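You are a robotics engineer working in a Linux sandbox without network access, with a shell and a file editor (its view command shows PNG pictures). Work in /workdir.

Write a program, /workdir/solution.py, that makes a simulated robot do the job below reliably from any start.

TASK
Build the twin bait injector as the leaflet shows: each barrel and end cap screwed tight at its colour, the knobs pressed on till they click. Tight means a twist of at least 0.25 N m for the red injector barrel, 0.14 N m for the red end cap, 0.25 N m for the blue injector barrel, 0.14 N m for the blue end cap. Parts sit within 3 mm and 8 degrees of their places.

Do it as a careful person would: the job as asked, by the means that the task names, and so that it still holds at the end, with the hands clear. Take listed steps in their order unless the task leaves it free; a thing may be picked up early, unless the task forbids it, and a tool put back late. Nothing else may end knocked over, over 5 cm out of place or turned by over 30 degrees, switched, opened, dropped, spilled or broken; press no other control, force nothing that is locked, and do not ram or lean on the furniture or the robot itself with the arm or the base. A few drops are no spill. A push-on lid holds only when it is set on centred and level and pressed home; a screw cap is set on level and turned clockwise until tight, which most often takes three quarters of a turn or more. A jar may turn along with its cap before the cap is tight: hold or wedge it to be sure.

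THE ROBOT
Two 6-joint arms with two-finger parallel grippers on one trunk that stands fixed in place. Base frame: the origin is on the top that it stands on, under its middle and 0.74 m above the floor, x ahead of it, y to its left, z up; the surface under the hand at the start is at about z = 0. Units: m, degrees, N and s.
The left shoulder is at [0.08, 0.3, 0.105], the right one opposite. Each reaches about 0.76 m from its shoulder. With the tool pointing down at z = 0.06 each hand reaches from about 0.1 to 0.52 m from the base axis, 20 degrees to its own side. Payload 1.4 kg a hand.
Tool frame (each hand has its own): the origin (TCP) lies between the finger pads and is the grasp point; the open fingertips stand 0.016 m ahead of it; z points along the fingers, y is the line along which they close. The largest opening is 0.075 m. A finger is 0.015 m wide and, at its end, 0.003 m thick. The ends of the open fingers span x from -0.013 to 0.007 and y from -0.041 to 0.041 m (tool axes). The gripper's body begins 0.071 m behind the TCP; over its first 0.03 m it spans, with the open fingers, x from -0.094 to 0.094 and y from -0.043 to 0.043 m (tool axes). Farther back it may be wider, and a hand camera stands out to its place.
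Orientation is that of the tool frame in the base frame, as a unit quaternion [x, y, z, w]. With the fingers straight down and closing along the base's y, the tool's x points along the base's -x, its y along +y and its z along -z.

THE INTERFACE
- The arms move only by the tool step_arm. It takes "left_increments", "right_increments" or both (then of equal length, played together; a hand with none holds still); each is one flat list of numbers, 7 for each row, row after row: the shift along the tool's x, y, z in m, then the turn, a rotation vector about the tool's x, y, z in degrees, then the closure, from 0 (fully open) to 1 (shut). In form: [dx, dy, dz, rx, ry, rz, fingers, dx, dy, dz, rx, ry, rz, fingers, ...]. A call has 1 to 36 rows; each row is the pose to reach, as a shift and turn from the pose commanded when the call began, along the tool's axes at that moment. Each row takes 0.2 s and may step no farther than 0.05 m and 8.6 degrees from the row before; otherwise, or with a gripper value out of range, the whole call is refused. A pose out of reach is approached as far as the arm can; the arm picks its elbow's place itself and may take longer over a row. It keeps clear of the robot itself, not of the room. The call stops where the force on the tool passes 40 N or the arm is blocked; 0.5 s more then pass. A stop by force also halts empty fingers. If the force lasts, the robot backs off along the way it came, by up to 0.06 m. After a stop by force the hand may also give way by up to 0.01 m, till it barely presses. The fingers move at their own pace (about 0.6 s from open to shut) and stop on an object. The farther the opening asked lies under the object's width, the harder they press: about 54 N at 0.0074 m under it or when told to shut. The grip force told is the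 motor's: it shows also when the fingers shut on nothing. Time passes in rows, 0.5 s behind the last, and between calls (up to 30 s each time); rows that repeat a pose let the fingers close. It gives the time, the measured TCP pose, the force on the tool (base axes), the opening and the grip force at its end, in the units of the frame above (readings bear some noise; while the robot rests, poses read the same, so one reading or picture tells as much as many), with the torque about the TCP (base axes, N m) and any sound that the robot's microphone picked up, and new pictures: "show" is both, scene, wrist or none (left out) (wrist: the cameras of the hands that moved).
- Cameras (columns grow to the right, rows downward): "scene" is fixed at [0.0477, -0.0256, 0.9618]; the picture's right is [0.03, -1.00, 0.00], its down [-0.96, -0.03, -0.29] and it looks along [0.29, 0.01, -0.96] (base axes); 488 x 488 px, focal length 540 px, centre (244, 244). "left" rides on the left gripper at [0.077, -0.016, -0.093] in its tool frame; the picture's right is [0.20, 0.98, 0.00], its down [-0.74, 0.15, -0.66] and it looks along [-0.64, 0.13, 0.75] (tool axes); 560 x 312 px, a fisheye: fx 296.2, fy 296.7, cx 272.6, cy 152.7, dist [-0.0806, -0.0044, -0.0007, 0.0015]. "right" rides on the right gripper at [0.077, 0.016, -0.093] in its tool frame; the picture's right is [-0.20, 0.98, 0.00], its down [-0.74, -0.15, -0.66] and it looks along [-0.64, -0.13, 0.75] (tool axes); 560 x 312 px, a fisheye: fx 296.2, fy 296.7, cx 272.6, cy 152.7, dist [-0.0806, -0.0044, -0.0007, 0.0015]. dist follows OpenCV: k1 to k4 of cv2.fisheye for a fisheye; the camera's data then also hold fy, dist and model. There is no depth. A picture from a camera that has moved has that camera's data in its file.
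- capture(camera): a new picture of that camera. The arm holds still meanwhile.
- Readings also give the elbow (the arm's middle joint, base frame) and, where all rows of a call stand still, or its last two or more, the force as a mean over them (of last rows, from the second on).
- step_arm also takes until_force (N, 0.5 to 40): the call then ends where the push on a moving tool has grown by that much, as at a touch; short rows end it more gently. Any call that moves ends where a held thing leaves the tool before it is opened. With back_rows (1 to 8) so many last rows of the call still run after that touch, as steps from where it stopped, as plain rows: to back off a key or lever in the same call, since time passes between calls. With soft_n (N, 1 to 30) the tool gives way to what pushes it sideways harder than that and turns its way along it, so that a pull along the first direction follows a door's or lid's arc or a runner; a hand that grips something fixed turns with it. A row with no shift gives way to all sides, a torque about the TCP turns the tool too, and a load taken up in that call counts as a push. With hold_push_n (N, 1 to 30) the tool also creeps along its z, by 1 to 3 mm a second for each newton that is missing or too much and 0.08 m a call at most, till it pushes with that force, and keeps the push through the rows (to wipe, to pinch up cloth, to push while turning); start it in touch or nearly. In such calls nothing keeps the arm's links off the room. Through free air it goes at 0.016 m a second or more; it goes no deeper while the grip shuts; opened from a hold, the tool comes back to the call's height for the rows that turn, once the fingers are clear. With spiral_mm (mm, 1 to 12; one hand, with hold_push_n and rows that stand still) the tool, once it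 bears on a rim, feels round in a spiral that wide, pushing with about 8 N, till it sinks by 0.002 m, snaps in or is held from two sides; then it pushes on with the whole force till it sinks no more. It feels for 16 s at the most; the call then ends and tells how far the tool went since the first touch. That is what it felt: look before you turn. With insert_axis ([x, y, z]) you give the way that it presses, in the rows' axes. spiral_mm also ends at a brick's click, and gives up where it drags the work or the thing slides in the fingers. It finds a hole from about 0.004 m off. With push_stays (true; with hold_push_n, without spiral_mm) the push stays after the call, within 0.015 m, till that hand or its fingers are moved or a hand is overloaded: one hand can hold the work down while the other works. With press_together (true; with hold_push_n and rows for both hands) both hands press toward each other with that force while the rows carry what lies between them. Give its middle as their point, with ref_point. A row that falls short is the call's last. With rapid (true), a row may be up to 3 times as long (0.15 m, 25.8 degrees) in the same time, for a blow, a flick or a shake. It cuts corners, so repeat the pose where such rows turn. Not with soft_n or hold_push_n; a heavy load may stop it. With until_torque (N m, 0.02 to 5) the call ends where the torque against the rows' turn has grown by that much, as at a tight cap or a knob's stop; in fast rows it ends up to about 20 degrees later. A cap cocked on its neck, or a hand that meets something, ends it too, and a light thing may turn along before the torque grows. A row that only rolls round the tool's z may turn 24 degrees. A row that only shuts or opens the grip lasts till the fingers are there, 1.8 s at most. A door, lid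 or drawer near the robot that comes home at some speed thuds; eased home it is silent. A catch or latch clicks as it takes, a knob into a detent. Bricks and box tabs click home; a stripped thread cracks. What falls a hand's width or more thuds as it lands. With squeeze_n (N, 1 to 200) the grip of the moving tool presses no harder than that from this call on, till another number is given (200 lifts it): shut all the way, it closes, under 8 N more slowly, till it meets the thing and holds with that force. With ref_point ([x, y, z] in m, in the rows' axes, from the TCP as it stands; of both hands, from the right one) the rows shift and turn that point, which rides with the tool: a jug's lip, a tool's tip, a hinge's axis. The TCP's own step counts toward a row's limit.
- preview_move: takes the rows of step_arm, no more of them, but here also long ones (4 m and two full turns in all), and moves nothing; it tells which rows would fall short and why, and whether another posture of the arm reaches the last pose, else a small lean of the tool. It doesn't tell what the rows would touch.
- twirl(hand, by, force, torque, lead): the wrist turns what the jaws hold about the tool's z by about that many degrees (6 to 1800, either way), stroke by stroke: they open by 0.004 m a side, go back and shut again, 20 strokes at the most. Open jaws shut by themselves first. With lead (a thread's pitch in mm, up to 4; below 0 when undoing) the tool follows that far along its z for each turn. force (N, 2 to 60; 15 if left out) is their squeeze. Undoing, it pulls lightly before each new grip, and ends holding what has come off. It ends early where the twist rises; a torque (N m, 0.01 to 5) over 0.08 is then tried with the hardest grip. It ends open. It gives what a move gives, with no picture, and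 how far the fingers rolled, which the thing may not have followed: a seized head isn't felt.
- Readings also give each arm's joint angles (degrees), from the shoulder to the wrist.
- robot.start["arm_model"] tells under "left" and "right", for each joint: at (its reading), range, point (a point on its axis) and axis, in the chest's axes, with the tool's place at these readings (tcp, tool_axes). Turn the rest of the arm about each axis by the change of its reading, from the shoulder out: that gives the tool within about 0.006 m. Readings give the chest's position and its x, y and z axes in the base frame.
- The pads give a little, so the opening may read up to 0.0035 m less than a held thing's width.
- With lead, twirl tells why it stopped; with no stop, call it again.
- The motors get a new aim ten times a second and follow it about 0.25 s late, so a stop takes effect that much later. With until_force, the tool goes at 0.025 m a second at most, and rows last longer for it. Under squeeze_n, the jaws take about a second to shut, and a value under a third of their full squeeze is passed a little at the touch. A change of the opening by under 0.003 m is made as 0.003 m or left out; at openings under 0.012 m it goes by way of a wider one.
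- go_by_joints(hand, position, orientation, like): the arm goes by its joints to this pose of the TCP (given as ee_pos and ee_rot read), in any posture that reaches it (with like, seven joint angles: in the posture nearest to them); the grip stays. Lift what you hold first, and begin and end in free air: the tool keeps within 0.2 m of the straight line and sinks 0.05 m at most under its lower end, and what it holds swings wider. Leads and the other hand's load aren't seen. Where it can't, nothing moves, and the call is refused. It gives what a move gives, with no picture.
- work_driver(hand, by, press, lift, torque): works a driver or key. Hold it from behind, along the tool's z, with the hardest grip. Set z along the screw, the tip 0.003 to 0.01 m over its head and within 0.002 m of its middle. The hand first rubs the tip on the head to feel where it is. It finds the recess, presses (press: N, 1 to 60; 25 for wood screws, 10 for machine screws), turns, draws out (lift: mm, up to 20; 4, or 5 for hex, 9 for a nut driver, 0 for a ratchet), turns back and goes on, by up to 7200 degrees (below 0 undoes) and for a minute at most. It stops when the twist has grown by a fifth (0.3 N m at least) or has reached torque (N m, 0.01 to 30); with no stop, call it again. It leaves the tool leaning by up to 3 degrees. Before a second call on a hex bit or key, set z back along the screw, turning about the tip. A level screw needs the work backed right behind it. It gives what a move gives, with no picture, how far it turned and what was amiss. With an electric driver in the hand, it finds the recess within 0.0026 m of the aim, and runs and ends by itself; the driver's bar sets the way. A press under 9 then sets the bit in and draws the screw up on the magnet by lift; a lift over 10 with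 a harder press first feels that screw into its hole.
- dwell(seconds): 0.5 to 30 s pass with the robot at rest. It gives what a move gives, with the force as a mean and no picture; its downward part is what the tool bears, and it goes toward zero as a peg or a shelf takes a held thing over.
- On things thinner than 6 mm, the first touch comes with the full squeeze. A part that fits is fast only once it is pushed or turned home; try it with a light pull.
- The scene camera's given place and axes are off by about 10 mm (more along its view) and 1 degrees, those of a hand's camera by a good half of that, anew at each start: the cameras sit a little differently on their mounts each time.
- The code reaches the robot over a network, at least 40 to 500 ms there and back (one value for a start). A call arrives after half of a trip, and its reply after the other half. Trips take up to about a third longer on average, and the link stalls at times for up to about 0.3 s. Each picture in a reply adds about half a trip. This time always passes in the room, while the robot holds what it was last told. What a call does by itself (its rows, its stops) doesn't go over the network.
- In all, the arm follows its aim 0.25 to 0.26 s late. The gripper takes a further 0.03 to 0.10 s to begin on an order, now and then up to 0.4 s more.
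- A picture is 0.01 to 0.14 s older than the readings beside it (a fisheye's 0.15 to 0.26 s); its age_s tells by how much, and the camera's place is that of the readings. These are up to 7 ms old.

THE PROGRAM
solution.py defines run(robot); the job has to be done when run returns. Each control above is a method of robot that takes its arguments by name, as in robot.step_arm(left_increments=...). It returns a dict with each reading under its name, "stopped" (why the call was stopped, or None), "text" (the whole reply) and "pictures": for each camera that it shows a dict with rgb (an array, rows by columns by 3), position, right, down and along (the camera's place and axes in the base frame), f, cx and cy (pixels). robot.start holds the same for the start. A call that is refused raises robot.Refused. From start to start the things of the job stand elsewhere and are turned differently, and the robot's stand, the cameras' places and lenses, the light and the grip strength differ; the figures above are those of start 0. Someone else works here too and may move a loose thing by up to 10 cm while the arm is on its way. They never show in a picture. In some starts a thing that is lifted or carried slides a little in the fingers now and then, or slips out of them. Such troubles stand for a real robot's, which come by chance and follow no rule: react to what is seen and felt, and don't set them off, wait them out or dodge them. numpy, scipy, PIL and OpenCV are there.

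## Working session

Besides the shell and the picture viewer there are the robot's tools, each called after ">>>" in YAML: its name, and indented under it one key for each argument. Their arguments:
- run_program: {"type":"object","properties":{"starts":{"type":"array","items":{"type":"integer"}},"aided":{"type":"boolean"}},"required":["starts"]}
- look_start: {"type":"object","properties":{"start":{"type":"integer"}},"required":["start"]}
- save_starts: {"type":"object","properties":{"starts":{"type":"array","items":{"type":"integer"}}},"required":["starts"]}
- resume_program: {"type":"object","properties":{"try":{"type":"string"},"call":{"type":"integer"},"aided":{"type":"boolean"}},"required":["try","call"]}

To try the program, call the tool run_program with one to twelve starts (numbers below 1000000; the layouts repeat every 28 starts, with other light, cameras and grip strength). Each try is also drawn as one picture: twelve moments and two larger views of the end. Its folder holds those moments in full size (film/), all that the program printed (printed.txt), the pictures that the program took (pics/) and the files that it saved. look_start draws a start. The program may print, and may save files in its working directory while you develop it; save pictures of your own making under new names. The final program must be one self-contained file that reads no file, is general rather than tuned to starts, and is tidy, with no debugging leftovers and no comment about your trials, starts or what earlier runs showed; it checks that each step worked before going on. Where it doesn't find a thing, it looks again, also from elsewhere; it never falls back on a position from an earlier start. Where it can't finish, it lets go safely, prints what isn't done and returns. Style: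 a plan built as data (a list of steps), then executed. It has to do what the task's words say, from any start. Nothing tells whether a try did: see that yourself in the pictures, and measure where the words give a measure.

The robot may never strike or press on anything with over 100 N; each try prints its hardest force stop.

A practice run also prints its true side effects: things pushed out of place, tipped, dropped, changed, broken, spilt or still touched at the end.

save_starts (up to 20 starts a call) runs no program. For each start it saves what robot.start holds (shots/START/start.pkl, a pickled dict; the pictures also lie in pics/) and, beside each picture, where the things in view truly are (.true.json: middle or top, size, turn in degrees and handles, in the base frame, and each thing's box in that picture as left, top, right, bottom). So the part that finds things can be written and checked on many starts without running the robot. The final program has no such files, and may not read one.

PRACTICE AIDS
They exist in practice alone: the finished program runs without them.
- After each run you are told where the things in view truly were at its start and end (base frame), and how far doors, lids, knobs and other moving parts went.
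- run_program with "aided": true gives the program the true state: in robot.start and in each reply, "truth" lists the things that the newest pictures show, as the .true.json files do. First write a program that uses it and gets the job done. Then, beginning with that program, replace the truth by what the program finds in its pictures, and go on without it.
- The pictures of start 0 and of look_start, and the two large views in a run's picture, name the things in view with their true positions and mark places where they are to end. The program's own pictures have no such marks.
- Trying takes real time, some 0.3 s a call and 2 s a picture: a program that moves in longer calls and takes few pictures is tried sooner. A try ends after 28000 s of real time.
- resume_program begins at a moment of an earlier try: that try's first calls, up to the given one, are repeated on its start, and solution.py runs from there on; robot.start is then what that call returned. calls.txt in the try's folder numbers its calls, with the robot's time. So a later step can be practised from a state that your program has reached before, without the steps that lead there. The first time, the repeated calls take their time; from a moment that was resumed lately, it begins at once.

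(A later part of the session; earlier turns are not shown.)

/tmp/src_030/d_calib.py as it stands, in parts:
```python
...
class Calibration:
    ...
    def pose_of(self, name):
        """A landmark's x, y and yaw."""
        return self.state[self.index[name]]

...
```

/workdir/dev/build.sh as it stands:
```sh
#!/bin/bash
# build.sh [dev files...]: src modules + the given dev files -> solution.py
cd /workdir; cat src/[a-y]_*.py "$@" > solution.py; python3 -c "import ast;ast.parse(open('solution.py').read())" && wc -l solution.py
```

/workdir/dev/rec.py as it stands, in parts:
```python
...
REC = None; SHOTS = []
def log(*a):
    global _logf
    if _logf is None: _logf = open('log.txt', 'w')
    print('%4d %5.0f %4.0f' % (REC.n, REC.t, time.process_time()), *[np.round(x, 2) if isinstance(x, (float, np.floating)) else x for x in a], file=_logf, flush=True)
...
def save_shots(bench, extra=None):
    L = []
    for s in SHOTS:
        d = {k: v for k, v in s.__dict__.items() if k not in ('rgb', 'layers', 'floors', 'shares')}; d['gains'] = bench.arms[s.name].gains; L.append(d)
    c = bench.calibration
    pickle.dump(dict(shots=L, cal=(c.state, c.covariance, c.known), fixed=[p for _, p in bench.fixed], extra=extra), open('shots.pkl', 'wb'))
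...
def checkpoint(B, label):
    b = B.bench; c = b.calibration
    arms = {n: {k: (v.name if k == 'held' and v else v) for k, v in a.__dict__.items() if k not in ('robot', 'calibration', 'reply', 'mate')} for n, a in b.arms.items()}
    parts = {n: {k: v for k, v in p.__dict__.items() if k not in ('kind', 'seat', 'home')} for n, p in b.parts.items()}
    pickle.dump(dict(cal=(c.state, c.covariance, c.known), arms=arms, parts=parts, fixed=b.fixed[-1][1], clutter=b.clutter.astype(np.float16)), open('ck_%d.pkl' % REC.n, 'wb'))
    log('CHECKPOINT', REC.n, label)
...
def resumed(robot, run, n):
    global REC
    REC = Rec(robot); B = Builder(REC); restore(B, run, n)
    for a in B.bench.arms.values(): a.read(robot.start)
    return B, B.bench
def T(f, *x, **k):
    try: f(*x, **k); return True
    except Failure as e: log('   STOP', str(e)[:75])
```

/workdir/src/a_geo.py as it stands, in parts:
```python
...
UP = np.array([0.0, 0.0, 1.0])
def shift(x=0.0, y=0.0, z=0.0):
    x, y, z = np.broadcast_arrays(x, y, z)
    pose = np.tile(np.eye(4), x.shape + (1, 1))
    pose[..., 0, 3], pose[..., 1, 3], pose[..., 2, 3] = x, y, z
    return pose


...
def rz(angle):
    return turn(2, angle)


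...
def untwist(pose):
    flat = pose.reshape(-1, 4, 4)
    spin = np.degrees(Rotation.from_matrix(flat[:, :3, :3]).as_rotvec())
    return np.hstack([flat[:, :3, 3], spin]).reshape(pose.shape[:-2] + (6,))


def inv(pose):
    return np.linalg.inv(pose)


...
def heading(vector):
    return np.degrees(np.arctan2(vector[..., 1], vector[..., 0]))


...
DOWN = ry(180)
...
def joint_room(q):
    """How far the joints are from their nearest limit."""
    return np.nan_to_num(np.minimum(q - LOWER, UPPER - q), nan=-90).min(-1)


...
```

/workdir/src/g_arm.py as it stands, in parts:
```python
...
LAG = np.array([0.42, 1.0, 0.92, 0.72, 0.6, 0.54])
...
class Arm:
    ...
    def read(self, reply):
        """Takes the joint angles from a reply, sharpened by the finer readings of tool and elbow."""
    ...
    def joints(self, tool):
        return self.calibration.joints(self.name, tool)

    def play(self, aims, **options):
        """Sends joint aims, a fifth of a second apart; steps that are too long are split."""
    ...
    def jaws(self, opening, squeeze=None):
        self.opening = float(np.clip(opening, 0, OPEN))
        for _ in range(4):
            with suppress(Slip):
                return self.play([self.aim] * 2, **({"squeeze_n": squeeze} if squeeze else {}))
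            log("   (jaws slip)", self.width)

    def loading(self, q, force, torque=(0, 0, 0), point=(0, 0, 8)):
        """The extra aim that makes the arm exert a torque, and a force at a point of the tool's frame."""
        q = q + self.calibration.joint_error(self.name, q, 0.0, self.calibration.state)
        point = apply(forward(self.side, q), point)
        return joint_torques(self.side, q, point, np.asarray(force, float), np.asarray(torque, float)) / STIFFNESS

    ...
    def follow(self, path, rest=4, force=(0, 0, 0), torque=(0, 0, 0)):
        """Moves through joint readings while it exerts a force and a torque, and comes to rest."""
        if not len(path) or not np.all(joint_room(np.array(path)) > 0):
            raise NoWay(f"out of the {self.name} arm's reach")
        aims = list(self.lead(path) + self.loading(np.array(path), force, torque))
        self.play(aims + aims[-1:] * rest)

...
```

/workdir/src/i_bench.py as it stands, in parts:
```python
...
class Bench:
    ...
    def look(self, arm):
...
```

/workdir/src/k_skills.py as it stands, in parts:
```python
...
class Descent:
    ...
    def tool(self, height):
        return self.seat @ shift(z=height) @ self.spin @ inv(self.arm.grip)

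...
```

View /workdir/start0/pics/000_scene.png

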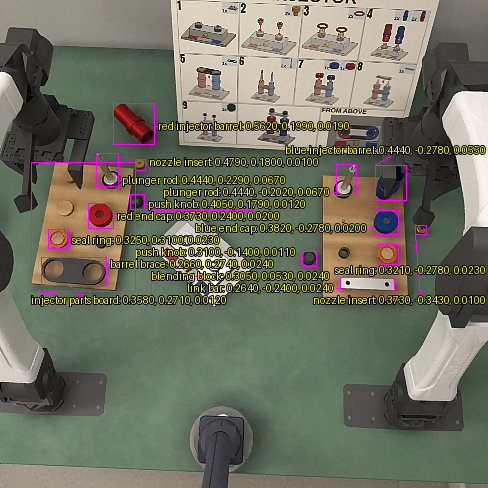

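```bash
cd /workdir; cat src/a_geo.py; ls runs | tail -5; ls runs/036_start24; cat dev/lg.sh; cat dev/crop.py; cat dev/e18.py | head -50
```

```text
"""Builds the twin bait injector with two arms, guided by the two hand cameras.

Lengths are in millimetres, angles in degrees, poses are 4 x 4 matrices.
"""
from contextlib import suppress

import cv2
import numpy as np
from scipy.spatial import ConvexHull
from scipy.spatial.transform import Rotation


class Failure(Exception):
    """A try at a step did not work."""


class Slip(Failure):
    """A held thing has left the fingers, if only for a moment."""


class NoWay(Failure):
    """A move could not be planned; nothing has moved."""


# ---------------------------------------------------------------- poses

UP = np.array([0.0, 0.0, 1.0])


def shift(x=0.0, y=0.0, z=0.0):
    x, y, z = np.broadcast_arrays(x, y, z)
    pose = np.tile(np.eye(4), x.shape + (1, 1))
    pose[..., 0, 3], pose[..., 1, 3], pose[..., 2, 3] = x, y, z
    return pose


def turn(axis, angle):
    angle = np.radians(angle)
    pose = np.tile(np.eye(4), np.shape(angle) + (1, 1))
    i, j = (axis + 1) % 3, (axis + 2) % 3
    pose[..., i, i] = pose[..., j, j] = np.cos(angle)
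    pose[..., j, i], pose[..., i, j] = np.sin(angle), -np.sin(angle)
    return pose


def rx(angle):
    return turn(0, angle)


def ry(angle):
    return turn(1, angle)


def rz(angle):
    return turn(2, angle)


def frame(axes, origin):
    pose = np.eye(4)
    pose[:3, :3], pose[:3, 3] = axes, origin
    return pose


def twist(vector):
    """The pose with this shift and rotation vector."""
    vector = np.asarray(vector, float)
    flat = vector.reshape(-1, 6)
    pose = shift(*flat[:, :3].T)
    pose[:, :3, :3] = Rotation.from_rotvec(np.radians(flat[:, 3:])).as_matrix()
    return pose.reshape(vector.shape[:-1] + (4, 4))


def untwist(pose):
    flat = pose.reshape(-1, 4, 4)
    spin = np.degrees(Rotation.from_matrix(flat[:, :3, :3]).as_rotvec())
    return np.hstack([flat[:, :3, 3], spin]).reshape(pose.shape[:-2] + (6,))


def inv(pose):
    return np.linalg.inv(pose)


def apply(pose, points):
    points = np.asarray(points, float)
    if points.ndim == 1:
        return pose[..., :3, :3] @ points + pose[..., :3, 3]
    return points @ np.swapaxes(pose[..., :3, :3], -1, -2) + pose[..., None, :3, 3]


def norm(vector):
    return np.linalg.norm(vector, axis=-1)


def unit(vector):
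    return vector / (norm(vector)[..., None] + 1e-12)


def angle_between(a, b):
    return np.degrees(np.arccos(np.clip(np.sum(unit(a) * unit(b), -1), -1, 1)))


def turning(a, b):
    """The least turn that takes one direction to another."""
    return twist([0, 0, 0, *unit(np.cross(a, b)) * angle_between(a, b)])


def about(point, spin):
    return shift(*point) @ spin @ shift(*-point)


def heading(vector):
    return np.degrees(np.arctan2(vector[..., 1], vector[..., 0]))


def wrap(angle):
    return (angle + 180) % 360 - 180


# ---------------------------------------------------------------- arm geometry

SIDES = {"left": 1, "right": -1}
DOWN = ry(180)
LOWER = np.array([-140, -88, 2, -88, -88, -118.0])
UPPER = np.array([140, 118, 175, 88, 88, 118.0])
JOINT_AXES = (2, 1, 1, 1, 0, 2)
FLANGE_TO_TOOL = shift(-44, 0, -166.3) @ DOWN


def chain(side, q):
    """The frames of the six joints and of the tool."""
    q = np.moveaxis(np.asarray(q, float), -1, 0)
    steps = [shift(60, 300 * side, 105) @ rz(q[0]), shift(x=20) @ ry(q[1]), shift(z=264) @ ry(q[2] - 90),
             shift(245, 0, 60) @ ry(q[3] - 90), shift(z=-74) @ rx(q[4]), rz(q[5]), FLANGE_TO_TOOL]
    frames = steps[:1]
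    for step in steps[1:]:
        frames.append(frames[-1] @ step)
    return frames


def forward(side, q):
    return chain(side, q)[-1]


def inverse(side, tool):
    """Joint angles for a tool pose; NaN where the arm is too short."""
    flange = tool @ inv(FLANGE_TO_TOOL)
    wrist = flange[..., :3, 3] - [60, 300 * side, 105]
    swing = heading(wrist)
    local = rz(-swing) @ flange
    pitch = np.arctan2(local[..., 0, 2], local[..., 2, 2])
    lean = -np.arcsin(np.clip(local[..., 1, 2], -1, 1))
    roll = np.arctan2(local[..., 1, 0], local[..., 1, 1])
    out = norm(wrist[..., :2]) - 20 + 74 * np.sin(pitch)
    up = wrist[..., 2] + 74 * np.cos(pitch)
    upper, fore = 264.0, np.hypot(245, 60)
    cosine = (out ** 2 + up ** 2 - upper ** 2 - fore ** 2) / (2 * upper * fore)
    bend = np.arccos(np.where(np.abs(cosine) < 1, cosine, np.nan))
    shoulder = np.arctan2(out, up) - np.arctan2(fore * np.sin(bend), upper + fore * np.cos(bend))
    elbow = bend + np.arctan2(60, 245)
    angles = np.degrees([shoulder, elbow, pitch + np.pi - shoulder - elbow, lean, roll])
    return np.stack([swing, *angles], -1)


def joint_room(q):
    """How far the joints are from their nearest limit."""
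    return np.nan_to_num(np.minimum(q - LOWER, UPPER - q), nan=-90).min(-1)


def joint_torques(side, q, point, force, torque=(0, 0, 0)):
    """What a load at a point amounts to at each joint, in N m."""
    frames = chain(side, q)
    return np.stack([np.sum((np.cross(point - f[..., :3, 3], force) / 1000 + torque) * f[..., :3, axis], -1)
                     for f, axis in zip(frames, JOINT_AXES)], -1)


def weight_torques(side, q):
    """Roughly what the arm's own weight puts on each joint, in N m."""
    frames = chain(side, q)
    masses = [(1, (0, 0, 132), 1.3), (2, (122, 0, 30), 1.0), (3, (0, 0, -74), 0.45), (5, (0, 0, -60), 0.9)]
    return sum(joint_torques(side, q, apply(frames[link], place), -9.8 * mass * UP) * (np.arange(6) <= link)
               for link, place, mass in masses)
032_start24
033_start24
034_start24
035_start24
036_start24
calls.txt
ck_197.pkl
ck_211.pkl
ck_229.pkl
film
film.png
log.txt
pics
printed.txt
shots.pkl
solution.py
#!/bin/bash
# lg.sh RUN [pattern to drop]: compact log
for f in /workdir/runs/$1*/log.txt; do echo "== $f"; grep -v "look {\|${2:-zzzz}" $f | cut -c1-220 | sed 's/\(settle \[[^]]*\]\).*/\1/; s/  */ /g'; done
# crop.py run n1,n2,.. x y z [half] [zoom]: crops of these shots about a base-frame point
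exec(open('/workdir/dev/off.py').read())
cal,S,D=load(sys.argv[1]); ns=[int(v) for v in sys.argv[2].split(',')]; P=np.array(sys.argv[3:6],float); h=int(sys.argv[6]) if len(sys.argv)>6 else 55; z=float(sys.argv[7]) if len(sys.argv)>7 else 3; ims=[]
for s in S:
    if s.n in ns:
        im=np.pad(np.clip(s.rgb,0,255).astype(np.uint8),((h,h),(h,h),(0,0))); c=np.clip(s.pixels(P).astype(int),0,[559,311])
        im=np.ascontiguousarray(cv2.resize(im[c[1]:c[1]+2*h,c[0]:c[0]+2*h],None,fx=z,fy=z,interpolation=cv2.INTER_CUBIC)); cv2.putText(im,'%d %s'%(s.n,s.name[0]),(5,18),0,.6,(255,255,0),2); ims.append(im)
k=min(len(ims),4); ims+=[ims[0]*0]*(-len(ims)%k)
cv2.imwrite('/workdir/v/a.png',np.vstack([np.hstack(ims[i:i+k]) for i in range(0,len(ims),k)])[...,::-1])
def run(robot):
    B, b = resumed(robot, '018_start24', 122)
    V = [(15, 0, 5.5), (28, 0, 5.5), (0, 0, 5.5), (15, 20, 5.5), (15, 0, 4.5)]
    for name in ('ring at red', 'ring at blue'):
      try:
        p = b.parts[name]; b.locate(p); t = plan_transfer(b, p); a = t.arm; mid = t.start; homepose = p.pose.copy(); board0 = b.calibration.landmark(p.side + ' board')
        def ring():
            r = min(truth_of('ring'), key=lambda r: norm(np.array(r[1][:2]) * 1000 - homepose[:2, 3])); return np.array(r[1]) * 1000 - home, r[2]
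        def L(*x): r = a.reply; b.look(a); log(*x, a.width, r[a.name + '_grasp_force'], *ring())
        def moved(): return b.calibration.landmark(p.side + ' board') @ inv(board0)
        def put_back():
            a.glide(shift(z=15) @ a.tool, step=5); B.watch_held(a, [b.look(a)])
            seat = moved() @ homepose; pose = frame((about(np.zeros(3), turning((a.tool @ a.grip)[:3, 2], UP)) @ a.tool @ a.grip)[:3, :3], seat[:3, 3])
            a.glide(shift(z=20) @ pose @ inv(a.grip), step=5); B.watch_held(a, [b.look(a)])
            a.glide(shift(z=9) @ pose @ inv(a.grip), step=5); a.settle(shift(z=4) @ pose @ inv(a.grip), .5, 5, 0, a.grip[:3, 3]); T(a.jaws, 15); a.held = None; a.rise(70, rest=4); L('    put back')
        a.opening = 14; a.travel(a.joints(shift(z=35) @ t.start @ inv(t.grip)), b.obstacles()); b.look(a); home = 0; home = ring()[0]; side = -np.sign(t.grip[1, 3])
        for lean, pitch, op in V * 2:
            for k in range(3):
                if norm(ring()[0]) < 3 and ring()[1] < 4: break
                b.locate(p); tt = plan_transfer(b, p); log('  RECOVER', ring(), untwist(tt.grip)[:3], tt.merit, angle_between(tt.start[:3, 2], UP), (tt.start @ inv(tt.grip))[:3, 3] - tt.start[:3, 3])
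                if T(B.take, p, tt): L('    taken')
                if a.held and ring()[0][2] > 15: put_back()
                else: a.held = None; T(a.jaws, 15); a.rise(70, rest=4); L('    missed')
            else: break
            base = moved() @ mid @ DOWN
            grip = shift(y=side * 14.7, z=-3.0) @ rx(side * lean) @ ry(pitch) @ shift(z=-15.7)
            tip = apply(grip, np.array([[-5.2, -side * 7, 15.7], [6.4, -side * 7, 15.7]])); tip = tip[tip[:, 2].argmax()]
            tool = base @ shift(x=-tip[0] * (pitch != 0), z=-3.0 - tip[2]) @ grip; a.opening = 14
            if not T(a.travel, a.joints(shift(z=25) @ tool), b.obstacles()): continue
            b.look(a)
            a.glide(shift(z=9) @ tool, rest=0, step=6); a.settle(tool, .7, 6, 3); a.dip(4.5); down = (a.tool - tool)[:3, 3]
            ok = T(a.jaws, op, 200); L('TRIAL', lean, pitch, op, down); ok = ok and T(a.hoist, 4) and T(a.glide, shift(z=20) @ tool, step=4); L('   lifted')
            if ring()[0][2] > 8:
                g = inv(a.tool) @ shift(*(homepose[:3, 3] + ring()[0])) @ frame(mid[:3, :3], np.zeros(3))
                a.held, a.grip = p, g; sh = b.look(a)
                pose, share = max((fit_pose(RING, a.tool @ g @ shift(z=2) @ rx(s) @ shift(z=-2), [sh], a.hand(), (2, 2, 2, 8, 8, 1), (5, 3, 2, 1.5)) for s in (0, -lean, lean)), key=lambda f: f[1])
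                a.grip = inv(a.tool) @ pose; log('   GOOD', share, untwist(a.grip @ DOWN)); put_back()
            else: T(a.jaws, 15); a.rise(70, rest=4); L('   FAILED')
        T(a.rise, 120)
      except Exception: log(traceback.format_exc()[-400:]); a.held = None; T(a.jaws, 15); T(a.rise, 120)
    save_shots(b)
```

```bash
cd /workdir; cat > dev/e20.py <<'EOF'
def run(robot):
    B, b = resumed(robot, '036_start24', 229)
    try:
        a = b.arms['left']; p = a.held
        log('start', a.q, a.aim - a.q, untwist(a.grip), a.width, b.calibration.pose_of('block'))
        for k in range(2):
            r = REC.twirl(hand='left', by=540, force=30, torque=0.35, lead=2.0)
            a.read(r); log(r['text'][:900]); log(a.q, a.tool[:3, 3])
            a.aim = a.q.copy(); b.look(a); log('TRUTH', [t for t in SHOTS[-1].truth if 'red inj' in t['name'] or 'block' in t['name']])
    except Exception: log(traceback.format_exc())
    save_shots(b)
EOF
dev/build.sh dev/rec.py dev/e20.py
```

```text
2157 solution.py
```

>>> resume_program:
  try: "036_start24"
  call: 229
  aided: true

```text
start 24: the program ran to its end; ended at 637 s after 4 calls; force stops 0; side effects: none; picture: runs/037_start24/film.png
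truly, at the start (base frame, m): blending block middle [0.288, 0.044, 0.024], turned -152.0 degrees; nozzle insert middle [0.24, 0.371, 0.01], turned -84.0 degrees; seal ring middle [0.274, 0.301, 0.023], turned -90.0 degrees; plunger rod middle [0.397, 0.225, 0.067], turned -90.0 degrees; barrel brace middle [0.217, 0.264, 0.024], turned -90.0 degrees; nozzle insert middle [0.31, -0.145, 0.01], turned 46.0 degrees; seal ring middle [0.236, -0.294, 0.023], turned -86.0 degrees; plunger rod middle [0.354, -0.21, 0.067], turned -86.0 degrees; link bar middle [0.177, -0.259, 0.024], turned -86.0 degrees; red injector barrel middle [0.397, 0.301, 0.055], turned -90.0 degrees; red end cap middle [0.313, 0.367, 0.008], turned 126.0 degrees; push knob middle [0.342, 0.266, 0.023], turned 98.0 degrees; blue injector barrel middle [0.38, -0.304, 0.031], turned -167.0 degrees; blue end cap middle [0.312, -0.34, 0.015], turned -160.0 degrees; push knob middle [0.249, -0.124, 0.012], turned 174.0 degrees; injector parts board middle [0.309, 0.263, 0.012], turned -90.0 degrees
truly, at the end (base frame, m): blending block middle [0.234, 0.029, 0.024], turned -94.0 degrees; seal ring middle [0.236, 0.063, 0.036], turned -171.0 degrees; plunger rod middle [0.397, 0.225, 0.067], turned -90.0 degrees; barrel brace middle [0.217, 0.263, 0.024], turned -90.0 degrees; nozzle insert middle [0.231, -0.004, 0.048], turned 57.0 degrees; seal ring middle [0.232, -0.005, 0.036], turned -69.0 degrees; plunger rod middle [0.354, -0.21, 0.067], turned -86.0 degrees; link bar middle [0.176, -0.259, 0.024], turned -86.0 degrees; red injector barrel middle [0.236, 0.063, 0.081], turned -45.0 degrees; red end cap middle [0.313, 0.367, 0.008], turned 126.0 degrees; push knob middle [0.342, 0.266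, 0.023], turned 98.0 degrees; blue injector barrel middle [0.38, -0.304, 0.031], turned -167.0 degrees; blue end cap middle [0.312, -0.34, 0.015], turned -160.0 degrees; push knob middle [0.249, -0.124, 0.012], turned 174.0 degrees; injector parts board middle [0.309, 0.263, 0.012], turned -90.0 degrees; leaflet middle [0.555, 0.026, 0.133], turned -87.0 degrees
```

```bash
cd /workdir; cat runs/037*/log.txt | cut -c1-700
```

```text
 229   545    2 start [-47.58   7.28 101.97  69.99   0.21  67.51] [ 0.15  1.99  2.31 -2.18  0.62 -0.52] [ -4.48   0.43  60.5    0.01 179.62  -0.48] 32.7 [224.24  25.25 -90.06]
 230   577    2 time: 577.4
left_ee_pos: [0.2407, 0.059, 0.1067]
left_ee_rot: [0.961, 0.275, 0.002, -0.026]
left_force: [0.8, -1.7, 0.5]
left_mean force: [0.69, -1.71, 1.3]
left_ft_torque: [0.1, -0.03, 0.03]
left_gripper_width: 0.0498
left_grasp_force: 0.1
left_joint angles: [62.0, 9.0, 0.0, 99.3, 74.5, 90.9, -86.0]
left_elbow: [0.0889, 0.2459, 0.3658]
right_ee_pos: [0.4004, -0.4245, 0.2276]
right_ee_rot: [0.166, 0.939, -0.054, 0.295]
right_force: [-1.6, 0.4, -1.5]
right_mean force: [-1.83, 0.52, -1.94]
right_ft_torque: [0.0, -0.05, 0.01]
right_gripper_width: 0.0281
right_grasp_force: 0.0
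right_joint angles: [-20.0, 0.5, 0.0, 84.6, 60.0, 90.2, 0.0]
right_elbow: [0.0812, -0.3079, 0.369]
chest position: [0.0, 0.0, 0.105]
chest axes: [[1.0, 0.0, 0.0], [0.0, 1.0, 0.0], [0.0, 0.0, 1.0]]
fingers rolled: 540.0
strokes: 4
 230   577    2 [-62.     8.99  99.31  74.56   0.88 -86.01] [233.85  59.7  104.32]
 231   577    2   look {'block': 0.43, 'right board': 0.96} [224.24  25.26 -90.06]
 231   577    2 TRUTH [{'name': 'blending block', 'centre': [0.231, 0.028, 0.024], 'size': [0.16, 0.1, 0.048], 'yaw': -92.0, 'tilt': 0, 'foot_top_z': [0.0, 0.048]}, {'name': 'red injector barrel', 'centre': [0.232, 0.062, 0.083], 'size': [0.039, 0.039, 0.085], 'yaw': 123.0, 'tilt': 0, 'foot_top_z': [0.04, 0.125]}]
 232   636    2 time: 636.5
left_ee_pos: [0.2462, 0.0612, 0.1054]
left_ee_rot: [0.971, 0.239, 0.001, -0.034]
left_force: [2.1, -2.6, 1.4]
left_mean force: [0.95, -1.49, 1.55]
left_ft_torque: [0.08, -0.04, 0.09]
left_gripper_width: 0.0749
left_grasp_force: 0.2
left_joint angles: [61.1, 9.2, 0.0, 99.3, 75.2, 91.2, -91.3]
left_elbow: [0.09, 0.2449, 0.3659]
right_ee_pos: [0.4012, -0.4256, 0.2284]
right_ee_rot: [0.169, 0.939, -0.055, 0.295]
right_force: [-0.9, 0.3, -1.1]
right_mean force: [-0.63, 0.32, -0.44]
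right_ft_torque: [0.02, -0.04, 0.01]
right_gripper_width: 0.0281
right_grasp_force: 0.0
right_joint angles: [-20.1, 0.7, 0.0, 84.2, 60.2, 90.3, 0.1]
right_elbow: [0.082, -0.3082, 0.369]
chest position: [0.0, 0.0, 0.105]
chest axes: [[1.0, 0.0, 0.0], [0.0, 1.0, 0.0], [0.0, 0.0, 1.0]]
fingers rolled: 540.0
strokes: 4
 232   636    2 [-61.07   9.27  99.31  75.19   1.18 -91.27] [240.8   62.98 103.03]
 233   636    2   look {'block': 0.21, 'right board': 0.96} [224.25  25.25 -90.06]
 233   636    2 TRUTH [{'name': 'blending block', 'centre': [0.234, 0.029, 0.024], 'size': [0.16, 0.1, 0.048], 'yaw': -94.0, 'tilt': 0, 'foot_top_z': [0.0, 0.048]}, {'name': 'red injector barrel', 'centre': [0.236, 0.063, 0.081], 'size': [0.039, 0.039, 0.085], 'yaw': -45.0, 'tilt': 0, 'foot_top_z': [0.038, 0.123]}]
```

```bash
cd /workdir; cat > dev/e20.py <<'EOF'
def wrench(a):
    return np.array(a.reply[a.name + '_force']), np.array(a.reply[a.name + '_ft_torque'])
def tr(*names):
    return [(t['name'][:8], t['centre'], t['yaw'], t['tilt']) for t in SHOTS[-1].truth if any(n in t['name'] for n in names) and 'size' in t]
def run(robot):
    B, b = resumed(robot, '036_start24', 229)
    try:
        a = b.arms['left']; p = a.held
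        def rolls(z):
            yaw = np.arange(-180, 540, 2.0); tools = shift(*(b.block @ p.seat)[:2, 3], z) @ rz(-yaw) @ DOWN @ shift(x=-0.5)
            ok = joint_room(a.joints(tools)) > 8; k = np.flatnonzero(ok[1:] & ~ok[:-1])[0] + 1; e = k + np.argmin(ok[k:])
            return yaw[k], yaw[e - 1]
        def pose(yaw, z): return shift(*(b.block @ p.seat)[:2, 3], z) @ rz(-yaw) @ DOWN @ shift(x=-0.5)
        z = a.tool[2, 3]; lo, hi = rolls(z); now = -heading(-a.tool[:3, 0]); now = lo + (now - lo) % 360; log('range', lo, hi, now, z)
        for stroke in range(8):
            marks = np.linspace(now, hi, int((hi - now) / 50) + 2)
            for s, e in zip(marks, marks[1:]):
                yaws = np.linspace(s, e, int((e - s) / 7) + 2)[1:]
                zs = z - (yaws - now) / 360 * 1.5
                a.follow(a.joints(pose(yaws, zs)), rest=0, force=-2 * UP)
                log('  at %.0f' % e, a.aim - a.q, untwist(inv(pose(e, zs[-1])) @ a.tool), *wrench(a), a.width, a.reply.get('sound', ''))
            b.look(a); log('TRUTH', tr('red inj', 'block'), b.calibration.pose_of('block'))
            z = a.tool[2, 3]; a.held = None; T(a.jaws, 44)
            yaws = np.linspace(hi, lo, int((hi - lo) / 7.5) + 2)[1:]
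            a.follow(a.joints(pose(yaws, z)), rest=3); b.look(a); log('  back', untwist(inv(pose(lo, z)) @ a.tool), tr('red inj', 'block'), b.calibration.pose_of('block'))
            a.jaws(0, 10); now = lo; log('  shut', untwist(inv(pose(lo, z)) @ a.tool), a.width, a.force)
            checkpoint(B, 'stroke %d' % stroke)
    except Exception: log(traceback.format_exc())
    log(list(a.reply.keys()))
    save_shots(b)
EOF
dev/build.sh dev/rec.py dev/e20.py
```

```text
2176 solution.py
```

>>> resume_program:
  try: "036_start24"
  call: 229
  aided: true

```text
start 24: the program ran to its end; ended at 672 s after 53 calls; force stops 0; side effects: twin barrel red is still touched; picture: runs/038_start24/film.png
truly, at the start (base frame, m): blending block middle [0.288, 0.044, 0.024], turned -152.0 degrees; nozzle insert middle [0.24, 0.371, 0.01], turned -84.0 degrees; seal ring middle [0.274, 0.301, 0.023], turned -90.0 degrees; plunger rod middle [0.397, 0.225, 0.067], turned -90.0 degrees; barrel brace middle [0.217, 0.264, 0.024], turned -90.0 degrees; nozzle insert middle [0.31, -0.145, 0.01], turned 46.0 degrees; seal ring middle [0.236, -0.294, 0.023], turned -86.0 degrees; plunger rod middle [0.354, -0.21, 0.067], turned -86.0 degrees; link bar middle [0.177, -0.259, 0.024], turned -86.0 degrees; red injector barrel middle [0.397, 0.301, 0.055], turned -90.0 degrees; red end cap middle [0.313, 0.367, 0.008], turned 126.0 degrees; push knob middle [0.342, 0.266, 0.023], turned 98.0 degrees; blue injector barrel middle [0.38, -0.304, 0.031], turned -167.0 degrees; blue end cap middle [0.312, -0.34, 0.015], turned -160.0 degrees; push knob middle [0.249, -0.124, 0.012], turned 174.0 degrees; injector parts board middle [0.309, 0.263, 0.012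], turned -90.0 degrees
truly, at the end (base frame, m): blending block middle [0.229, 0.026, 0.024], turned -90.0 degrees; seal ring middle [0.229, 0.06, 0.036], turned -168.0 degrees; plunger rod middle [0.397, 0.225, 0.067], turned -90.0 degrees; barrel brace middle [0.217, 0.263, 0.024], turned -90.0 degrees; nozzle insert middle [0.228, -0.007, 0.048], turned 60.0 degrees; seal ring middle [0.229, -0.008, 0.036], turned -66.0 degrees; plunger rod middle [0.354, -0.21, 0.067], turned -86.0 degrees; link bar middle [0.176, -0.259, 0.024], turned -86.0 degrees; red injector barrel middle [0.229, 0.06, 0.08], turned -79.0 degrees; red end cap middle [0.313, 0.367, 0.008], turned 126.0 degrees; push knob middle [0.342, 0.266, 0.023], turned 98.0 degrees; blue injector barrel middle [0.38, -0.304, 0.031], turned -167.0 degrees; blue end cap middle [0.312, -0.34, 0.015], turned -160.0 degrees; push knob middle [0.249, -0.124, 0.012], turned 174.0 degrees; injector parts board middle [0.309, 0.263, 0.012], turned -90.0 degrees; injector parts board middle [0.268, -0.254, 0.012], turned -86.0 degrees
```

```bash
cd /workdir; dev/lg.sh 038
```

```text
== /workdir/runs/038_start24/log.txt
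 229 545 1 range -62.0 172.0 -20.18 102.52
 230 547 1 at 28 [-0.19 1.53 -0.92 -0.51 0.86 -1.54] [ 4.65 0.25 -0.33 -0.3 0.86 -0.98] [-2.4 1.8 0.3] [0.15 0.03 0.07] 32.7 
 231 550 1 at 76 [-0.54 -0.62 1.12 -2.01 -0.52 -2.31] [ 4.59 -0.18 -0.28 -0.09 1.04 -2.15] [ 2. -3.6 3.6] [0.17 0. 0.06] 32.7 
 232 552 1 at 124 [-0.68 -0.63 1.19 -1.08 -1.71 -2.58] [ 4.26 -0.66 -0.2 -0.13 0.74 -2.55] [ 3.5 -0.2 2.4] [-0.06 -0.07 0.05] 32.7 
 233 554 1 at 172 [ 0.01 -0.72 1.25 0.29 -1.73 -2.85] [ 4.88 -0.16 0.07 -0.46 0.88 -2.79] [ 0.9 -2.1 2.6] [-0.07 -0.06 0.08] 32.7 
 234 554 1 TRUTH [('blending', [0.229, 0.026, 0.024], -90.0, 0), ('red inje', [0.229, 0.06, 0.084], 103.0, 0)] [224.25 25.22 -90.08]
 237 564 1 back [-0.75 0.16 0.97 -0.1 0.03 0.08] [('blending', [0.229, 0.026, 0.024], -90.0, 0), ('red inje', [0.229, 0.06, 0.084], 103.0, 0)] [224.27 25.22 -90.09]
 238 567 1 shut [ 0.09 -0.22 -0.67 0.46 0.13 -0.06] 31.9 12.4
 238 567 2 CHECKPOINT 238 stroke 0
 239 569 2 at -15 [-0.38 1.4 -0.66 0.11 0.54 -2.45] [ 0.42 0.04 -0.14 -0.26 0.26 -2.15] [-2.2 2.5 0.1] [ 0.01 -0.12 0.06] 31.9 
 240 571 2 at 32 [-0.47 1.48 -0.76 0.07 0.08 -2.59] [ 0.58 0.11 -0.13 -0.15 0.12 -2.36] [-1.3 2.5 0.8] [0.05 0.04 0.07] 31.9 
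 241 573 2 at 78 [-0.52 -0.6 1.18 -1.19 -0.77 -2.44] [ 0.83 -0.18 0.11 -0.02 0.1 -2.25] [ 1. -1.8 2.3] [-0.06 -0.02 0.07] 31.9 
 242 575 2 at 125 [-0.44 -0.89 1.57 -0.96 -0.62 -2.7 ] [ 0.94 0.08 -0.05 -0.08 0.22 -2.45] [ 0.4 -1.5 3.3] [-0.1 -0.06 0.04] 31.9 
 243 578 2 at 172 [ 0.36 -0.66 1.22 0.06 -1.2 -3.04] [ 0.7 0.29 0.37 -0.4 0.33 -2.47] [ 1.3 -1.3 3.1] [-0.07 -0.03 0.08] 31.9 
 244 578 2 TRUTH [('blending', [0.229, 0.026, 0.024], -90.0, 0), ('red inje', [0.229, 0.06, 0.083], -125.0, 0)] [224.26 25.16 -90.11]
 247 588 2 back [-0.5 -0.77 0.3 -0.22 -0.15 0.04] [('blending', [0.229, 0.026, 0.024], -90.0, 0), ('red inje', [0.229, 0.06, 0.083], -126.0, 0)] [224.27 25.16 -90.11]
 248 590 2 shut [-0.78 -0.27 -0.16 0.17 -0.13 -0.06] 32.3 9.7
 248 590 2 CHECKPOINT 248 stroke 1
 249 592 2 at -15 [-0.57 1.19 -0.47 -0.02 -0. -2.59] [-0.57 -0.05 0.01 -0.39 0.35 -2.49] [-1.2 2.2 0. ] [ 0.06 -0.01 0.07] 32.3 
 250 594 2 at 32 [-0.56 1.29 -0.54 0.05 0.1 -2.46] [-0.41 0.21 -0.1 -0.12 0.11 -2.33] [-1.7 1.7 0.7] [0.12 0. 0.07] 32.3 
 251 596 2 at 78 [-0.54 -0.46 1.07 -0.8 -0.59 -2.36] [-0.39 -0.15 0.07 -0.01 -0.37 -2.19] [ 2.8 -2.1 4.3] [-0.01 -0.01 0.06] 32.3 
 252 599 2 at 125 [-0.34 -0.71 1.37 -0.67 0.03 -2.54] [ 0.03 0.13 0.03 -0.27 0.01 -2.18] [ 0.3 -2.7 3. ] [-0.1 -0.02 0.08] 32.3 
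 253 601 2 at 172 [ 0.32 -0.42 1.1 -0.01 -0.7 -2.71] [-0.7 0.09 0.08 -0.61 -0.12 -2.2 ] [ 0.5 -1.9 3.1] [ 0.01 -0.04 0.08] 32.7 
 254 601 2 TRUTH [('blending', [0.229, 0.026, 0.024], -90.0, 0), ('red inje', [0.229, 0.06, 0.082], 0.0, 0)] [224.27 25.13 -90.14]
 257 611 2 back [-0.63 1.3 0.5 -0.29 0.02 0.11] [('blending', [0.229, 0.026, 0.024], -90.0, 0), ('red inje', [0.229, 0.06, 0.082], 1.0, 0)] [224.28 25.13 -90.15]
 258 614 2 shut [ 0.49 0.04 -0.41 0.38 0.05 0.15] 32.7 7.6
 258 614 2 CHECKPOINT 258 stroke 2
 259 616 2 at -15 [-0.51 1.63 -0.95 0.39 0.11 -2.78] [ 0.25 -0.16 -0.04 0.02 0.28 -2.61] [-2. 1.3 0.9] [0.08 0.02 0.1 ] 32.7 
 260 618 2 at 32 [-0.48 1.49 -0.78 0.13 0.54 -2.61] [ 0.36 0.3 0. -0.23 0.04 -2.41] [-0.5 2.1 0.5] [0.11 0.08 0.05] 32.7 
 261 620 3 at 78 [-0.52 -0.55 1.17 -0.42 -0.76 -2.37] [ 0.56 -0.11 -0.08 -0.06 -0.02 -2.2 ] [ 2.6 -3. 3.9] [-0.02 -0.1 0. ] 32.7 
 262 622 3 at 125 [-0.44 -0.25 0.94 -0.44 -0.43 -1.6 ] [ 0.61 0.06 -0.4 -0.49 -0.22 -1.34] [ 1.8 -2.6 3. ] [0.01 0.07 0.06] 33.1 
 263 625 3 at 172 [ 0.31 -0.34 0.98 0.19 -0.54 -2.62] [ 0.72 0.03 -0.13 -0.65 0.35 -2.14] [ 1.1 -2.5 2.4] [0.04 0.06 0.01] 33.1 
 264 625 3 TRUTH [('blending', [0.229, 0.026, 0.024], -90.0, 0), ('red inje', [0.229, 0.06, 0.081], 129.0, 0)] [224.3 25.09 -90.16]
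 267 634 3 back [-0.8 0.63 0.58 0.12 0.14 -0.04] [('blending', [0.229, 0.026, 0.024], -90.0, 0), ('red inje', [0.229, 0.06, 0.081], 129.0, 0)] [224.32 25.1 -90.16]
 268 638 3 shut [-0.52 -0.2 -0.31 0.57 0.08 -0.01] 32.7 12.4
 268 638 3 CHECKPOINT 268 stroke 3
 269 640 3 at -15 [-0.46 1.42 -0.73 0.28 -0.11 -2.5 ] [-0.34 -0.16 0.18 -0.18 0.11 -2.29] [-1.8 2.8 1.9] [ 0.07 -0.06 0.02] 32.3 
 270 642 3 at 32 [-0.52 1.43 -0.72 0.2 0.09 -2.55] [-0.19 -0.05 0.06 -0.1 -0.01 -2.38] [-0.8 1.8 0.9] [0.16 0.09 0.07] 32.3 
 271 644 3 at 78 [-0.48 -0.54 1.15 -0.85 -0.74 -2.4 ] [-0.47 -0.09 0.12 -0.13 -0.26 -2.18] [ 1.3 -2.2 3.6] [-0.05 -0.07 0.09] 32.3 
 272 646 3 at 125 [-0.32 -0.59 1.29 -0.54 -0.42 -2.62] [-0.54 0.06 -0.11 -0.38 -0.17 -2.24] [ 1.5 -2.6 3. ] [-0.09 -0.02 0.07] 32.3 
 273 649 3 at 172 [ 0.86 0.11 0.86 -0.25 1. -3.26] [-7.09 -0.05 -0.48 -1. -1.24 -2.24] [-1.5 -3.3 4.3] [ 0.13 -0.02 0.13] 31.9 
 274 649 3 TRUTH [('blending', [0.229, 0.026, 0.024], -90.0, 0), ('red inje', [0.229, 0.06, 0.08], -73.0, 0)] [224.36 25.08 -90.18]
 277 659 3 back [-1.21 0.46 -0.1 -0.31 -0.01 0.09] [('blending', [0.229, 0.026, 0.024], -90.0, 0), ('red inje', [0.229, 0.06, 0.08], -73.0, 0)] [224.36 25.08 -90.18]
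 278 662 3 shut [-1.08 -0.37 0.01 0.09 -0.11 -0.14] 31.5 11.9
 278 662 3 CHECKPOINT 278 stroke 4
 279 664 3 at -15 [-0.79 1.31 -0.54 0.01 -0.17 -3.15] [-1.9 0.27 -0.11 -0.4 0.16 -3.28] [-2.5 1.9 0.7] [-0.06 -0.06 0.17] 33.1 
 280 667 3 at 32 [-0.75 1.43 -0.4 1.39 -0.98 -2.66] [-7.41 0.13 -0.23 -0.03 -1.63 -2.71] [1.1 2.5 0.1] [-0.04 0. 0.08] 31.9 
 281 669 3 at 78 [-0.42 -0.15 1.43 2.11 -0.26 -4.47] [-14.56 1.65 -1.06 -0.84 -3.95 -4.1 ] [ 2.7 -5.5 6.1] [0.18 0.08 0.64] 25.1 
 282 672 3 Traceback (most recent call last):
 File "solution.py", line 2166, in run
 a.follow(a.joints(pose(yaws, zs)), rest=0, force=-2 * UP)
 ~~~~~~~~^^^^^^^^^^^^^^^^^^^^^^^^^^^^^^^^^^^^^^^^^^^^^^^^^
 File "solution.py", line 1020, in follow
 self.play(aims + aims[-1:] * rest)
 ~~~~~~~~~^^^^^^^^^^^^^^^^^^^^^^^^^
 File "solution.py", line 2135, in _pl
 q0, a0, t0 = self.q.copy(), self.aim.copy(), REC.t; _play(self, aims, **o)
 ~~~~~^^^^^^^^^^^^^^^^^
 File "solution.py", line 977, in play
 raise (Slip if "left the tool" in self.reply["stopped"] else Failure)(self.reply["stopped"])
<run_path>.Slip: stopped in row 5 (left hand): the held thing left the tool; the commanded pose is now the measured one

 282 672 3 ['stopped', 'text', 'time', 'left_ee_pos', 'left_ee_rot', 'left_force', 'left_ft_torque', 'left_gripper_width', 'left_grasp_force', 'left_joint angles', 'left_elbow', 'right_ee_pos', 'right_ee_rot', 'righ
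```

```bash
cd /workdir; cat > dev/h20.py <<'EOF'
def wrench(a):
    return np.array(a.reply[a.name + '_force']), np.array(a.reply[a.name + '_ft_torque'])
def tr(*names):
    return [(t['name'][:8], t['centre'], t['yaw'], t['tilt']) for t in SHOTS[-1].truth if any(n in t['name'] for n in names) and 'size' in t]
def extra(a): return {k: v for k, v in a.reply.items() if not k.startswith(('left', 'right', 'chest')) and k not in ('text', 'time', 'stopped', 'pictures', 'truth')}
EOF
cat > dev/e21.py <<'EOF'
def run(robot):
    B, b = resumed(robot, '038_start24', 278)
    try:
        a = b.arms['left']; p = b.parts['red barrel']
        a.jaws(0, 200); log(a.width, a.force); t0 = a.tool
        for tq in (0.1, .1, .2, .2, .3, .3, .3, .4, .4, .5, .5, .6, .6, .7, .7, .8, .8, .9, .9, 1.0, 1.0, 1.2, 1.2, 1.4, 1.4):
            a.play([a.q + a.loading(a.q, -2 * UP, -tq * UP) - np.eye(6)[5] * LAG] * 3)
            log(tq, untwist(inv(t0) @ a.tool), a.aim - a.q, wrench(a)[1], extra(a)); b.look(a); log('        ', tr('red inj', 'block'), b.calibration.pose_of('block'))
    except Exception: log(traceback.format_exc()[-300:])
    save_shots(b)
EOF
dev/build.sh dev/rec.py dev/h20.py dev/e21.py
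```

```text
2161 solution.py
```

>>> resume_program:
  try: "038_start24"
  call: 278
  aided: true

```text
start 24: the program ran to its end; ended at 710 s after 51 calls; force stops 0; side effects: twin barrel red is still touched; picture: runs/039_start24/film.png
truly, at the start (base frame, m): blending block middle [0.288, 0.044, 0.024], turned -152.0 degrees; nozzle insert middle [0.24, 0.371, 0.01], turned -84.0 degrees; seal ring middle [0.274, 0.301, 0.023], turned -90.0 degrees; plunger rod middle [0.397, 0.225, 0.067], turned -90.0 degrees; barrel brace middle [0.217, 0.264, 0.024], turned -90.0 degrees; nozzle insert middle [0.31, -0.145, 0.01], turned 46.0 degrees; seal ring middle [0.236, -0.294, 0.023], turned -86.0 degrees; plunger rod middle [0.354, -0.21, 0.067], turned -86.0 degrees; link bar middle [0.177, -0.259, 0.024], turned -86.0 degrees; red injector barrel middle [0.397, 0.301, 0.055], turned -90.0 degrees; red end cap middle [0.313, 0.367, 0.008], turned 126.0 degrees; push knob middle [0.342, 0.266, 0.023], turned 98.0 degrees; blue injector barrel middle [0.38, -0.304, 0.031], turned -167.0 degrees; blue end cap middle [0.312, -0.34, 0.015], turned -160.0 degrees; push knob middle [0.249, -0.124, 0.012], turned 174.0 degrees; injector parts board middle [0.309, 0.263, 0.012], turned -90.0 degrees
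truly, at the end (base frame, m): blending block middle [0.162, 0.021, 0.029], turned -136.0 degrees; seal ring middle [0.187, 0.044, 0.04], turned 146.0 degrees; plunger rod middle [0.397, 0.225, 0.067], turned -90.0 degrees; barrel brace middle [0.217, 0.263, 0.024], turned -90.0 degrees; nozzle insert middle [0.137, 0.0, 0.054], turned 14.0 degrees; seal ring middle [0.137, -0.002, 0.042], turned -112.0 degrees; plunger rod middle [0.354, -0.21, 0.067], turned -86.0 degrees; link bar middle [0.176, -0.259, 0.024], turned -86.0 degrees; red injector barrel middle [0.185, 0.048, 0.085], turned -123.0 degrees; red end cap middle [0.313, 0.367, 0.008], turned 126.0 degrees; push knob middle [0.342, 0.266, 0.023], turned 98.0 degrees; blue injector barrel middle [0.38, -0.304, 0.031], turned -167.0 degrees; blue end cap middle [0.312, -0.34, 0.015], turned -160.0 degrees; push knob middle [0.249, -0.124, 0.012], turned 174.0 degrees; injector parts board middle [0.309, 0.263, 0.012], turned -90.0 degrees; injector parts board middle [0.268, -0.254, 0.012], turned -86.0 degrees
```

```bash
cd /workdir; dev/lg.sh 039 | sed "s/'blending', //; s/'red inje', //"; head -3 runs/038_start24/calls.txt; tail -3 runs/038_start24/calls.txt
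```

```text
== /workdir/runs/039_start24/log.txt
 279 663 2 31.2 56.9
 280 665 2 0.1 [ 0.35 -0.09 0.07 0.05 0.01 -0.13] [-0.1 0.37 0.34 0.11 0.51 -1.04] [0.13 0.27 0. ] {}
 281 665 2 [([0.229, 0.026, 0.024], -90.0, 0), ([0.229, 0.06, 0.08], -73.0, 0)] [224.36 25.08 -90.18]
 282 667 2 0.1 [ 0.43 -0.12 0.09 0.08 0.03 -0.11] [-0.07 0.4 0.35 0.16 0.52 -1.1 ] [0.18 0.23 0.02] {}
 283 667 3 [([0.229, 0.026, 0.024], -90.0, 0), ([0.229, 0.06, 0.08], -73.0, 0)] [224.36 25.08 -90.18]
 284 668 3 0.2 [ 0.27 -0.15 0.05 0.09 0.03 -0.02] [-0.14 0.38 0.38 0.12 0.52 -1.56] [0.15 0.19 0.13] {}
 285 668 3 [([0.229, 0.026, 0.024], -90.0, 0), ([0.229, 0.06, 0.08], -73.0, 0)] [224.37 25.08 -90.18]
 286 670 3 0.2 [ 0.26 -0.14 0.03 0.09 0.03 -0.02] [-0.14 0.39 0.37 0.12 0.53 -1.68] [0.17 0.27 0.18] {}
 287 670 3 [([0.229, 0.026, 0.024], -90.0, 0), ([0.229, 0.06, 0.08], -73.0, 0)] [224.38 25.08 -90.18]
 288 672 3 0.3 [ 0.2 -0.15 -0.02 0.14 0.01 0.2 ] [-0.19 0.4 0.37 0.15 0.5 -2.03] [0.18 0.3 0.24] {}
 289 672 3 [([0.229, 0.026, 0.024], -90.0, 0), ([0.229, 0.06, 0.08], -73.0, 0)] [224.38 25.08 -90.18]
 290 674 3 0.3 [ 0.09 -0.17 -0.05 0.14 0.02 0.24] [-0.23 0.39 0.37 0.12 0.54 -2.18] [0.16 0.25 0.25] {}
 291 674 3 [([0.229, 0.026, 0.024], -90.0, 0), ([0.229, 0.06, 0.08], -73.0, 0)] [224.38 25.08 -90.18]
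 292 676 3 0.3 [ 0.16 -0.18 -0.03 0.18 0.04 0.38] [-0.21 0.39 0.35 0.16 0.53 -2.12] [0.18 0.27 0.17] {}
 293 676 3 [([0.229, 0.026, 0.024], -90.0, 0), ([0.229, 0.06, 0.08], -73.0, 0)] [224.38 25.08 -90.18]
 294 678 3 0.4 [ 0.03 -0.25 0.01 0.19 0.05 0.52] [-0.29 0.37 0.37 0.15 0.55 -2.64] [0.22 0.38 0.28] {}
 295 678 3 [([0.229, 0.026, 0.024], -90.0, 0), ([0.229, 0.06, 0.08], -73.0, 0)] [224.39 25.08 -90.18]
 296 679 3 0.4 [ 0.01 -0.09 -0. 0.2 0.04 0.74] [-0.29 0.39 0.37 0.12 0.53 -2.6 ] [0.38 0.5 0.22] {}
 297 679 3 [([0.229, 0.026, 0.024], -90.0, 0), ([0.229, 0.06, 0.08], -74.0, 0)] [224.39 25.08 -90.18]
 298 681 3 0.5 [ 0.16 -0.14 -0.08 0.27 0.08 0.98] [-0.34 0.4 0.36 0.18 0.56 -3.17] [0.34 0.57 0.35] {}
 299 681 3 [([0.229, 0.026, 0.024], -90.0, 0), ([0.229, 0.06, 0.08], -74.0, 0)] [224.4 25.08 -90.18]
 300 683 3 0.5 [ 0.12 -0.04 -0.06 0.3 0.1 1.25] [-0.37 0.39 0.36 0.16 0.55 -3.11] [0.32 0.55 0.32] {}
 301 683 4 [([0.229, 0.026, 0.024], -90.0, 0), ([0.228, 0.06, 0.08], -74.0, 0)] [224.39 25.08 -90.18]
 302 685 4 0.6 [ 0.15 -0.1 -0.07 0.38 0.13 1.62] [-0.45 0.39 0.36 0.2 0.56 -3.58] [0.31 0.53 0.36] {}
 303 685 4 [([0.229, 0.026, 0.024], -90.0, 0), ([0.228, 0.06, 0.08], -74.0, 0)] [224.39 25.08 -90.18]
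 304 687 4 0.6 [ 0.17 0.07 -0.09 0.4 0.14 2.02] [-0.43 0.38 0.39 0.14 0.55 -3.57] [0.36 0.54 0.4 ] {}
 305 687 4 [([0.229, 0.026, 0.024], -90.0, 0), ([0.228, 0.06, 0.081], -75.0, 0)] [224.39 25.08 -90.18]
 306 688 4 0.7 [ 0.23 0.03 -0.09 0.61 0.11 2.95] [-0.48 0.4 0.36 0.3 0.48 -3.63] [0.36 0.58 0.42] {}
 307 688 4 [([0.228, 0.026, 0.024], -90.0, 0), ([0.228, 0.06, 0.081], -75.0, 0)] [224.4 25.08 -90.19]
 308 690 4 0.7 [ 1.58 0.57 -0.29 0.92 0.42 5.23] [-0.42 0.38 0.37 0.49 0.75 -2.35] [0.69 0.51 0.19] {}
 309 690 4 [([0.226, 0.025, 0.024], -92.0, 0), ([0.227, 0.059, 0.081], -78.0, 0)] [224.4 25.08 -90.19]
 310 692 4 0.8 [ 4. 1.77 -0.38 1.25 0.79 8.13] [-0.3 0.36 0.36 0.57 0.83 -2.51] [0.77 0.55 0.24] {}
 311 692 4 [([0.222, 0.023, 0.025], -95.0, 1), ([0.225, 0.057, 0.081], -80.0, 1)] [224.4 25.08 -90.19]
 312 694 4 0.8 [ 6.82 3.48 -0.89 1.64 1.08 10.95] [-0.18 0.48 0.35 0.5 0.73 -2.76] [0.86 0.5 0.22] {}
 313 694 4 [([0.219, 0.022, 0.025], -97.0, 1), ([0.222, 0.056, 0.081], -83.0, 1)] [224.4 25.08 -90.19]
 314 696 4 0.9 [ 9. 4.8 -1.37 2.03 1.53 14.16] [-0.38 0.39 0.4 0.54 0.89 -2.72] [0.95 0.52 0.2 ] {}
 315 696 4 [([0.215, 0.02, 0.025], -100.0, 1), ([0.22, 0.054, 0.082], -86.0, 1)] [224.4 25.08 -90.19]
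 316 698 4 0.9 [11.18 6.72 -1.85 2.35 1.96 17.55] [-0.38 0.39 0.41 0.45 0.87 -2.59] [0.98 0.45 0.17] {}
 317 698 4 [([0.21, 0.019, 0.026], -104.0, 2), ([0.217, 0.053, 0.082], -90.0, 2)] [224.4 25.08 -90.19]
 318 699 4 1.0 [13.64 9.17 -2.12 2.69 2.43 21.44] [-0.38 0.38 0.37 0.49 0.91 -2.75] [1.01 0.37 0.19] {}
 319 699 5 [([0.205, 0.018, 0.027], -107.0, 2), ([0.214, 0.052, 0.083], -93.0, 2)] [224.39 25.08 -90.18]
 320 701 5 1.0 [16.44 11.71 -2.44 3.01 2.95 25.44] [-0.3 0.3 0.45 0.43 0.96 -2.7 ] [1.06 0.28 0.21] {}
 321 701 5 [([0.199, 0.017, 0.027], -111.0, 3), ([0.21, 0.051, 0.083], -97.0, 3)] [224.38 25.09 -90.18]
 322 703 5 1.2 [19.7 16.05 -2.93 3.4 3.23 30.78] [-0.13 0.4 0.45 0.32 0.68 -2.9 ] [1.06 0.19 0.21] {}
 323 703 5 [([0.191, 0.017, 0.028], -117.0, 3), ([0.204, 0.05, 0.084], -103.0, 3)] [224.37 25.11 -90.17]
 324 705 5 1.2 [22.51 20.22 -3.57 3.92 3.46 36.32] [-0.09 0.45 0.44 0.33 0.62 -2.7 ] [1. 0.08 0.17] {}
 325 705 5 [([0.183, 0.017, 0.029], -122.0, 4), ([0.199, 0.049, 0.084], -108.0, 4)] [224.37 25.12 -90.17]
 326 707 5 1.4 [26.71 26.27 -4. 4.37 3.53 43.29] [ 0.23 0.36 0.55 0.19 0.41 -3. ] [ 0.95 -0.02 0.17] {}
 327 707 6 [([0.173, 0.018, 0.029], -129.0, 4), ([0.192, 0.048, 0.084], -115.0, 4)] [224.36 25.12 -90.17]
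 328 709 6 1.4 [30.36 32.82 -4.04 4.74 3.55 50.6 ] [ 0.45 0.36 0.48 0.13 0.32 -2.75] [ 0.97 -0.15 0.24] {}
 329 709 6 [([0.162, 0.021, 0.029], -136.0, 5), ([0.185, 0.048, 0.085], -122.0, 5)] [224.36 25.13 -90.17]
1 2.1 s step_arm
2 3.2 s go_by_joints
3 5.2 s step_arm
280 666.7 s step_arm
281 668.9 s step_arm
282 671.5 s step_arm
```

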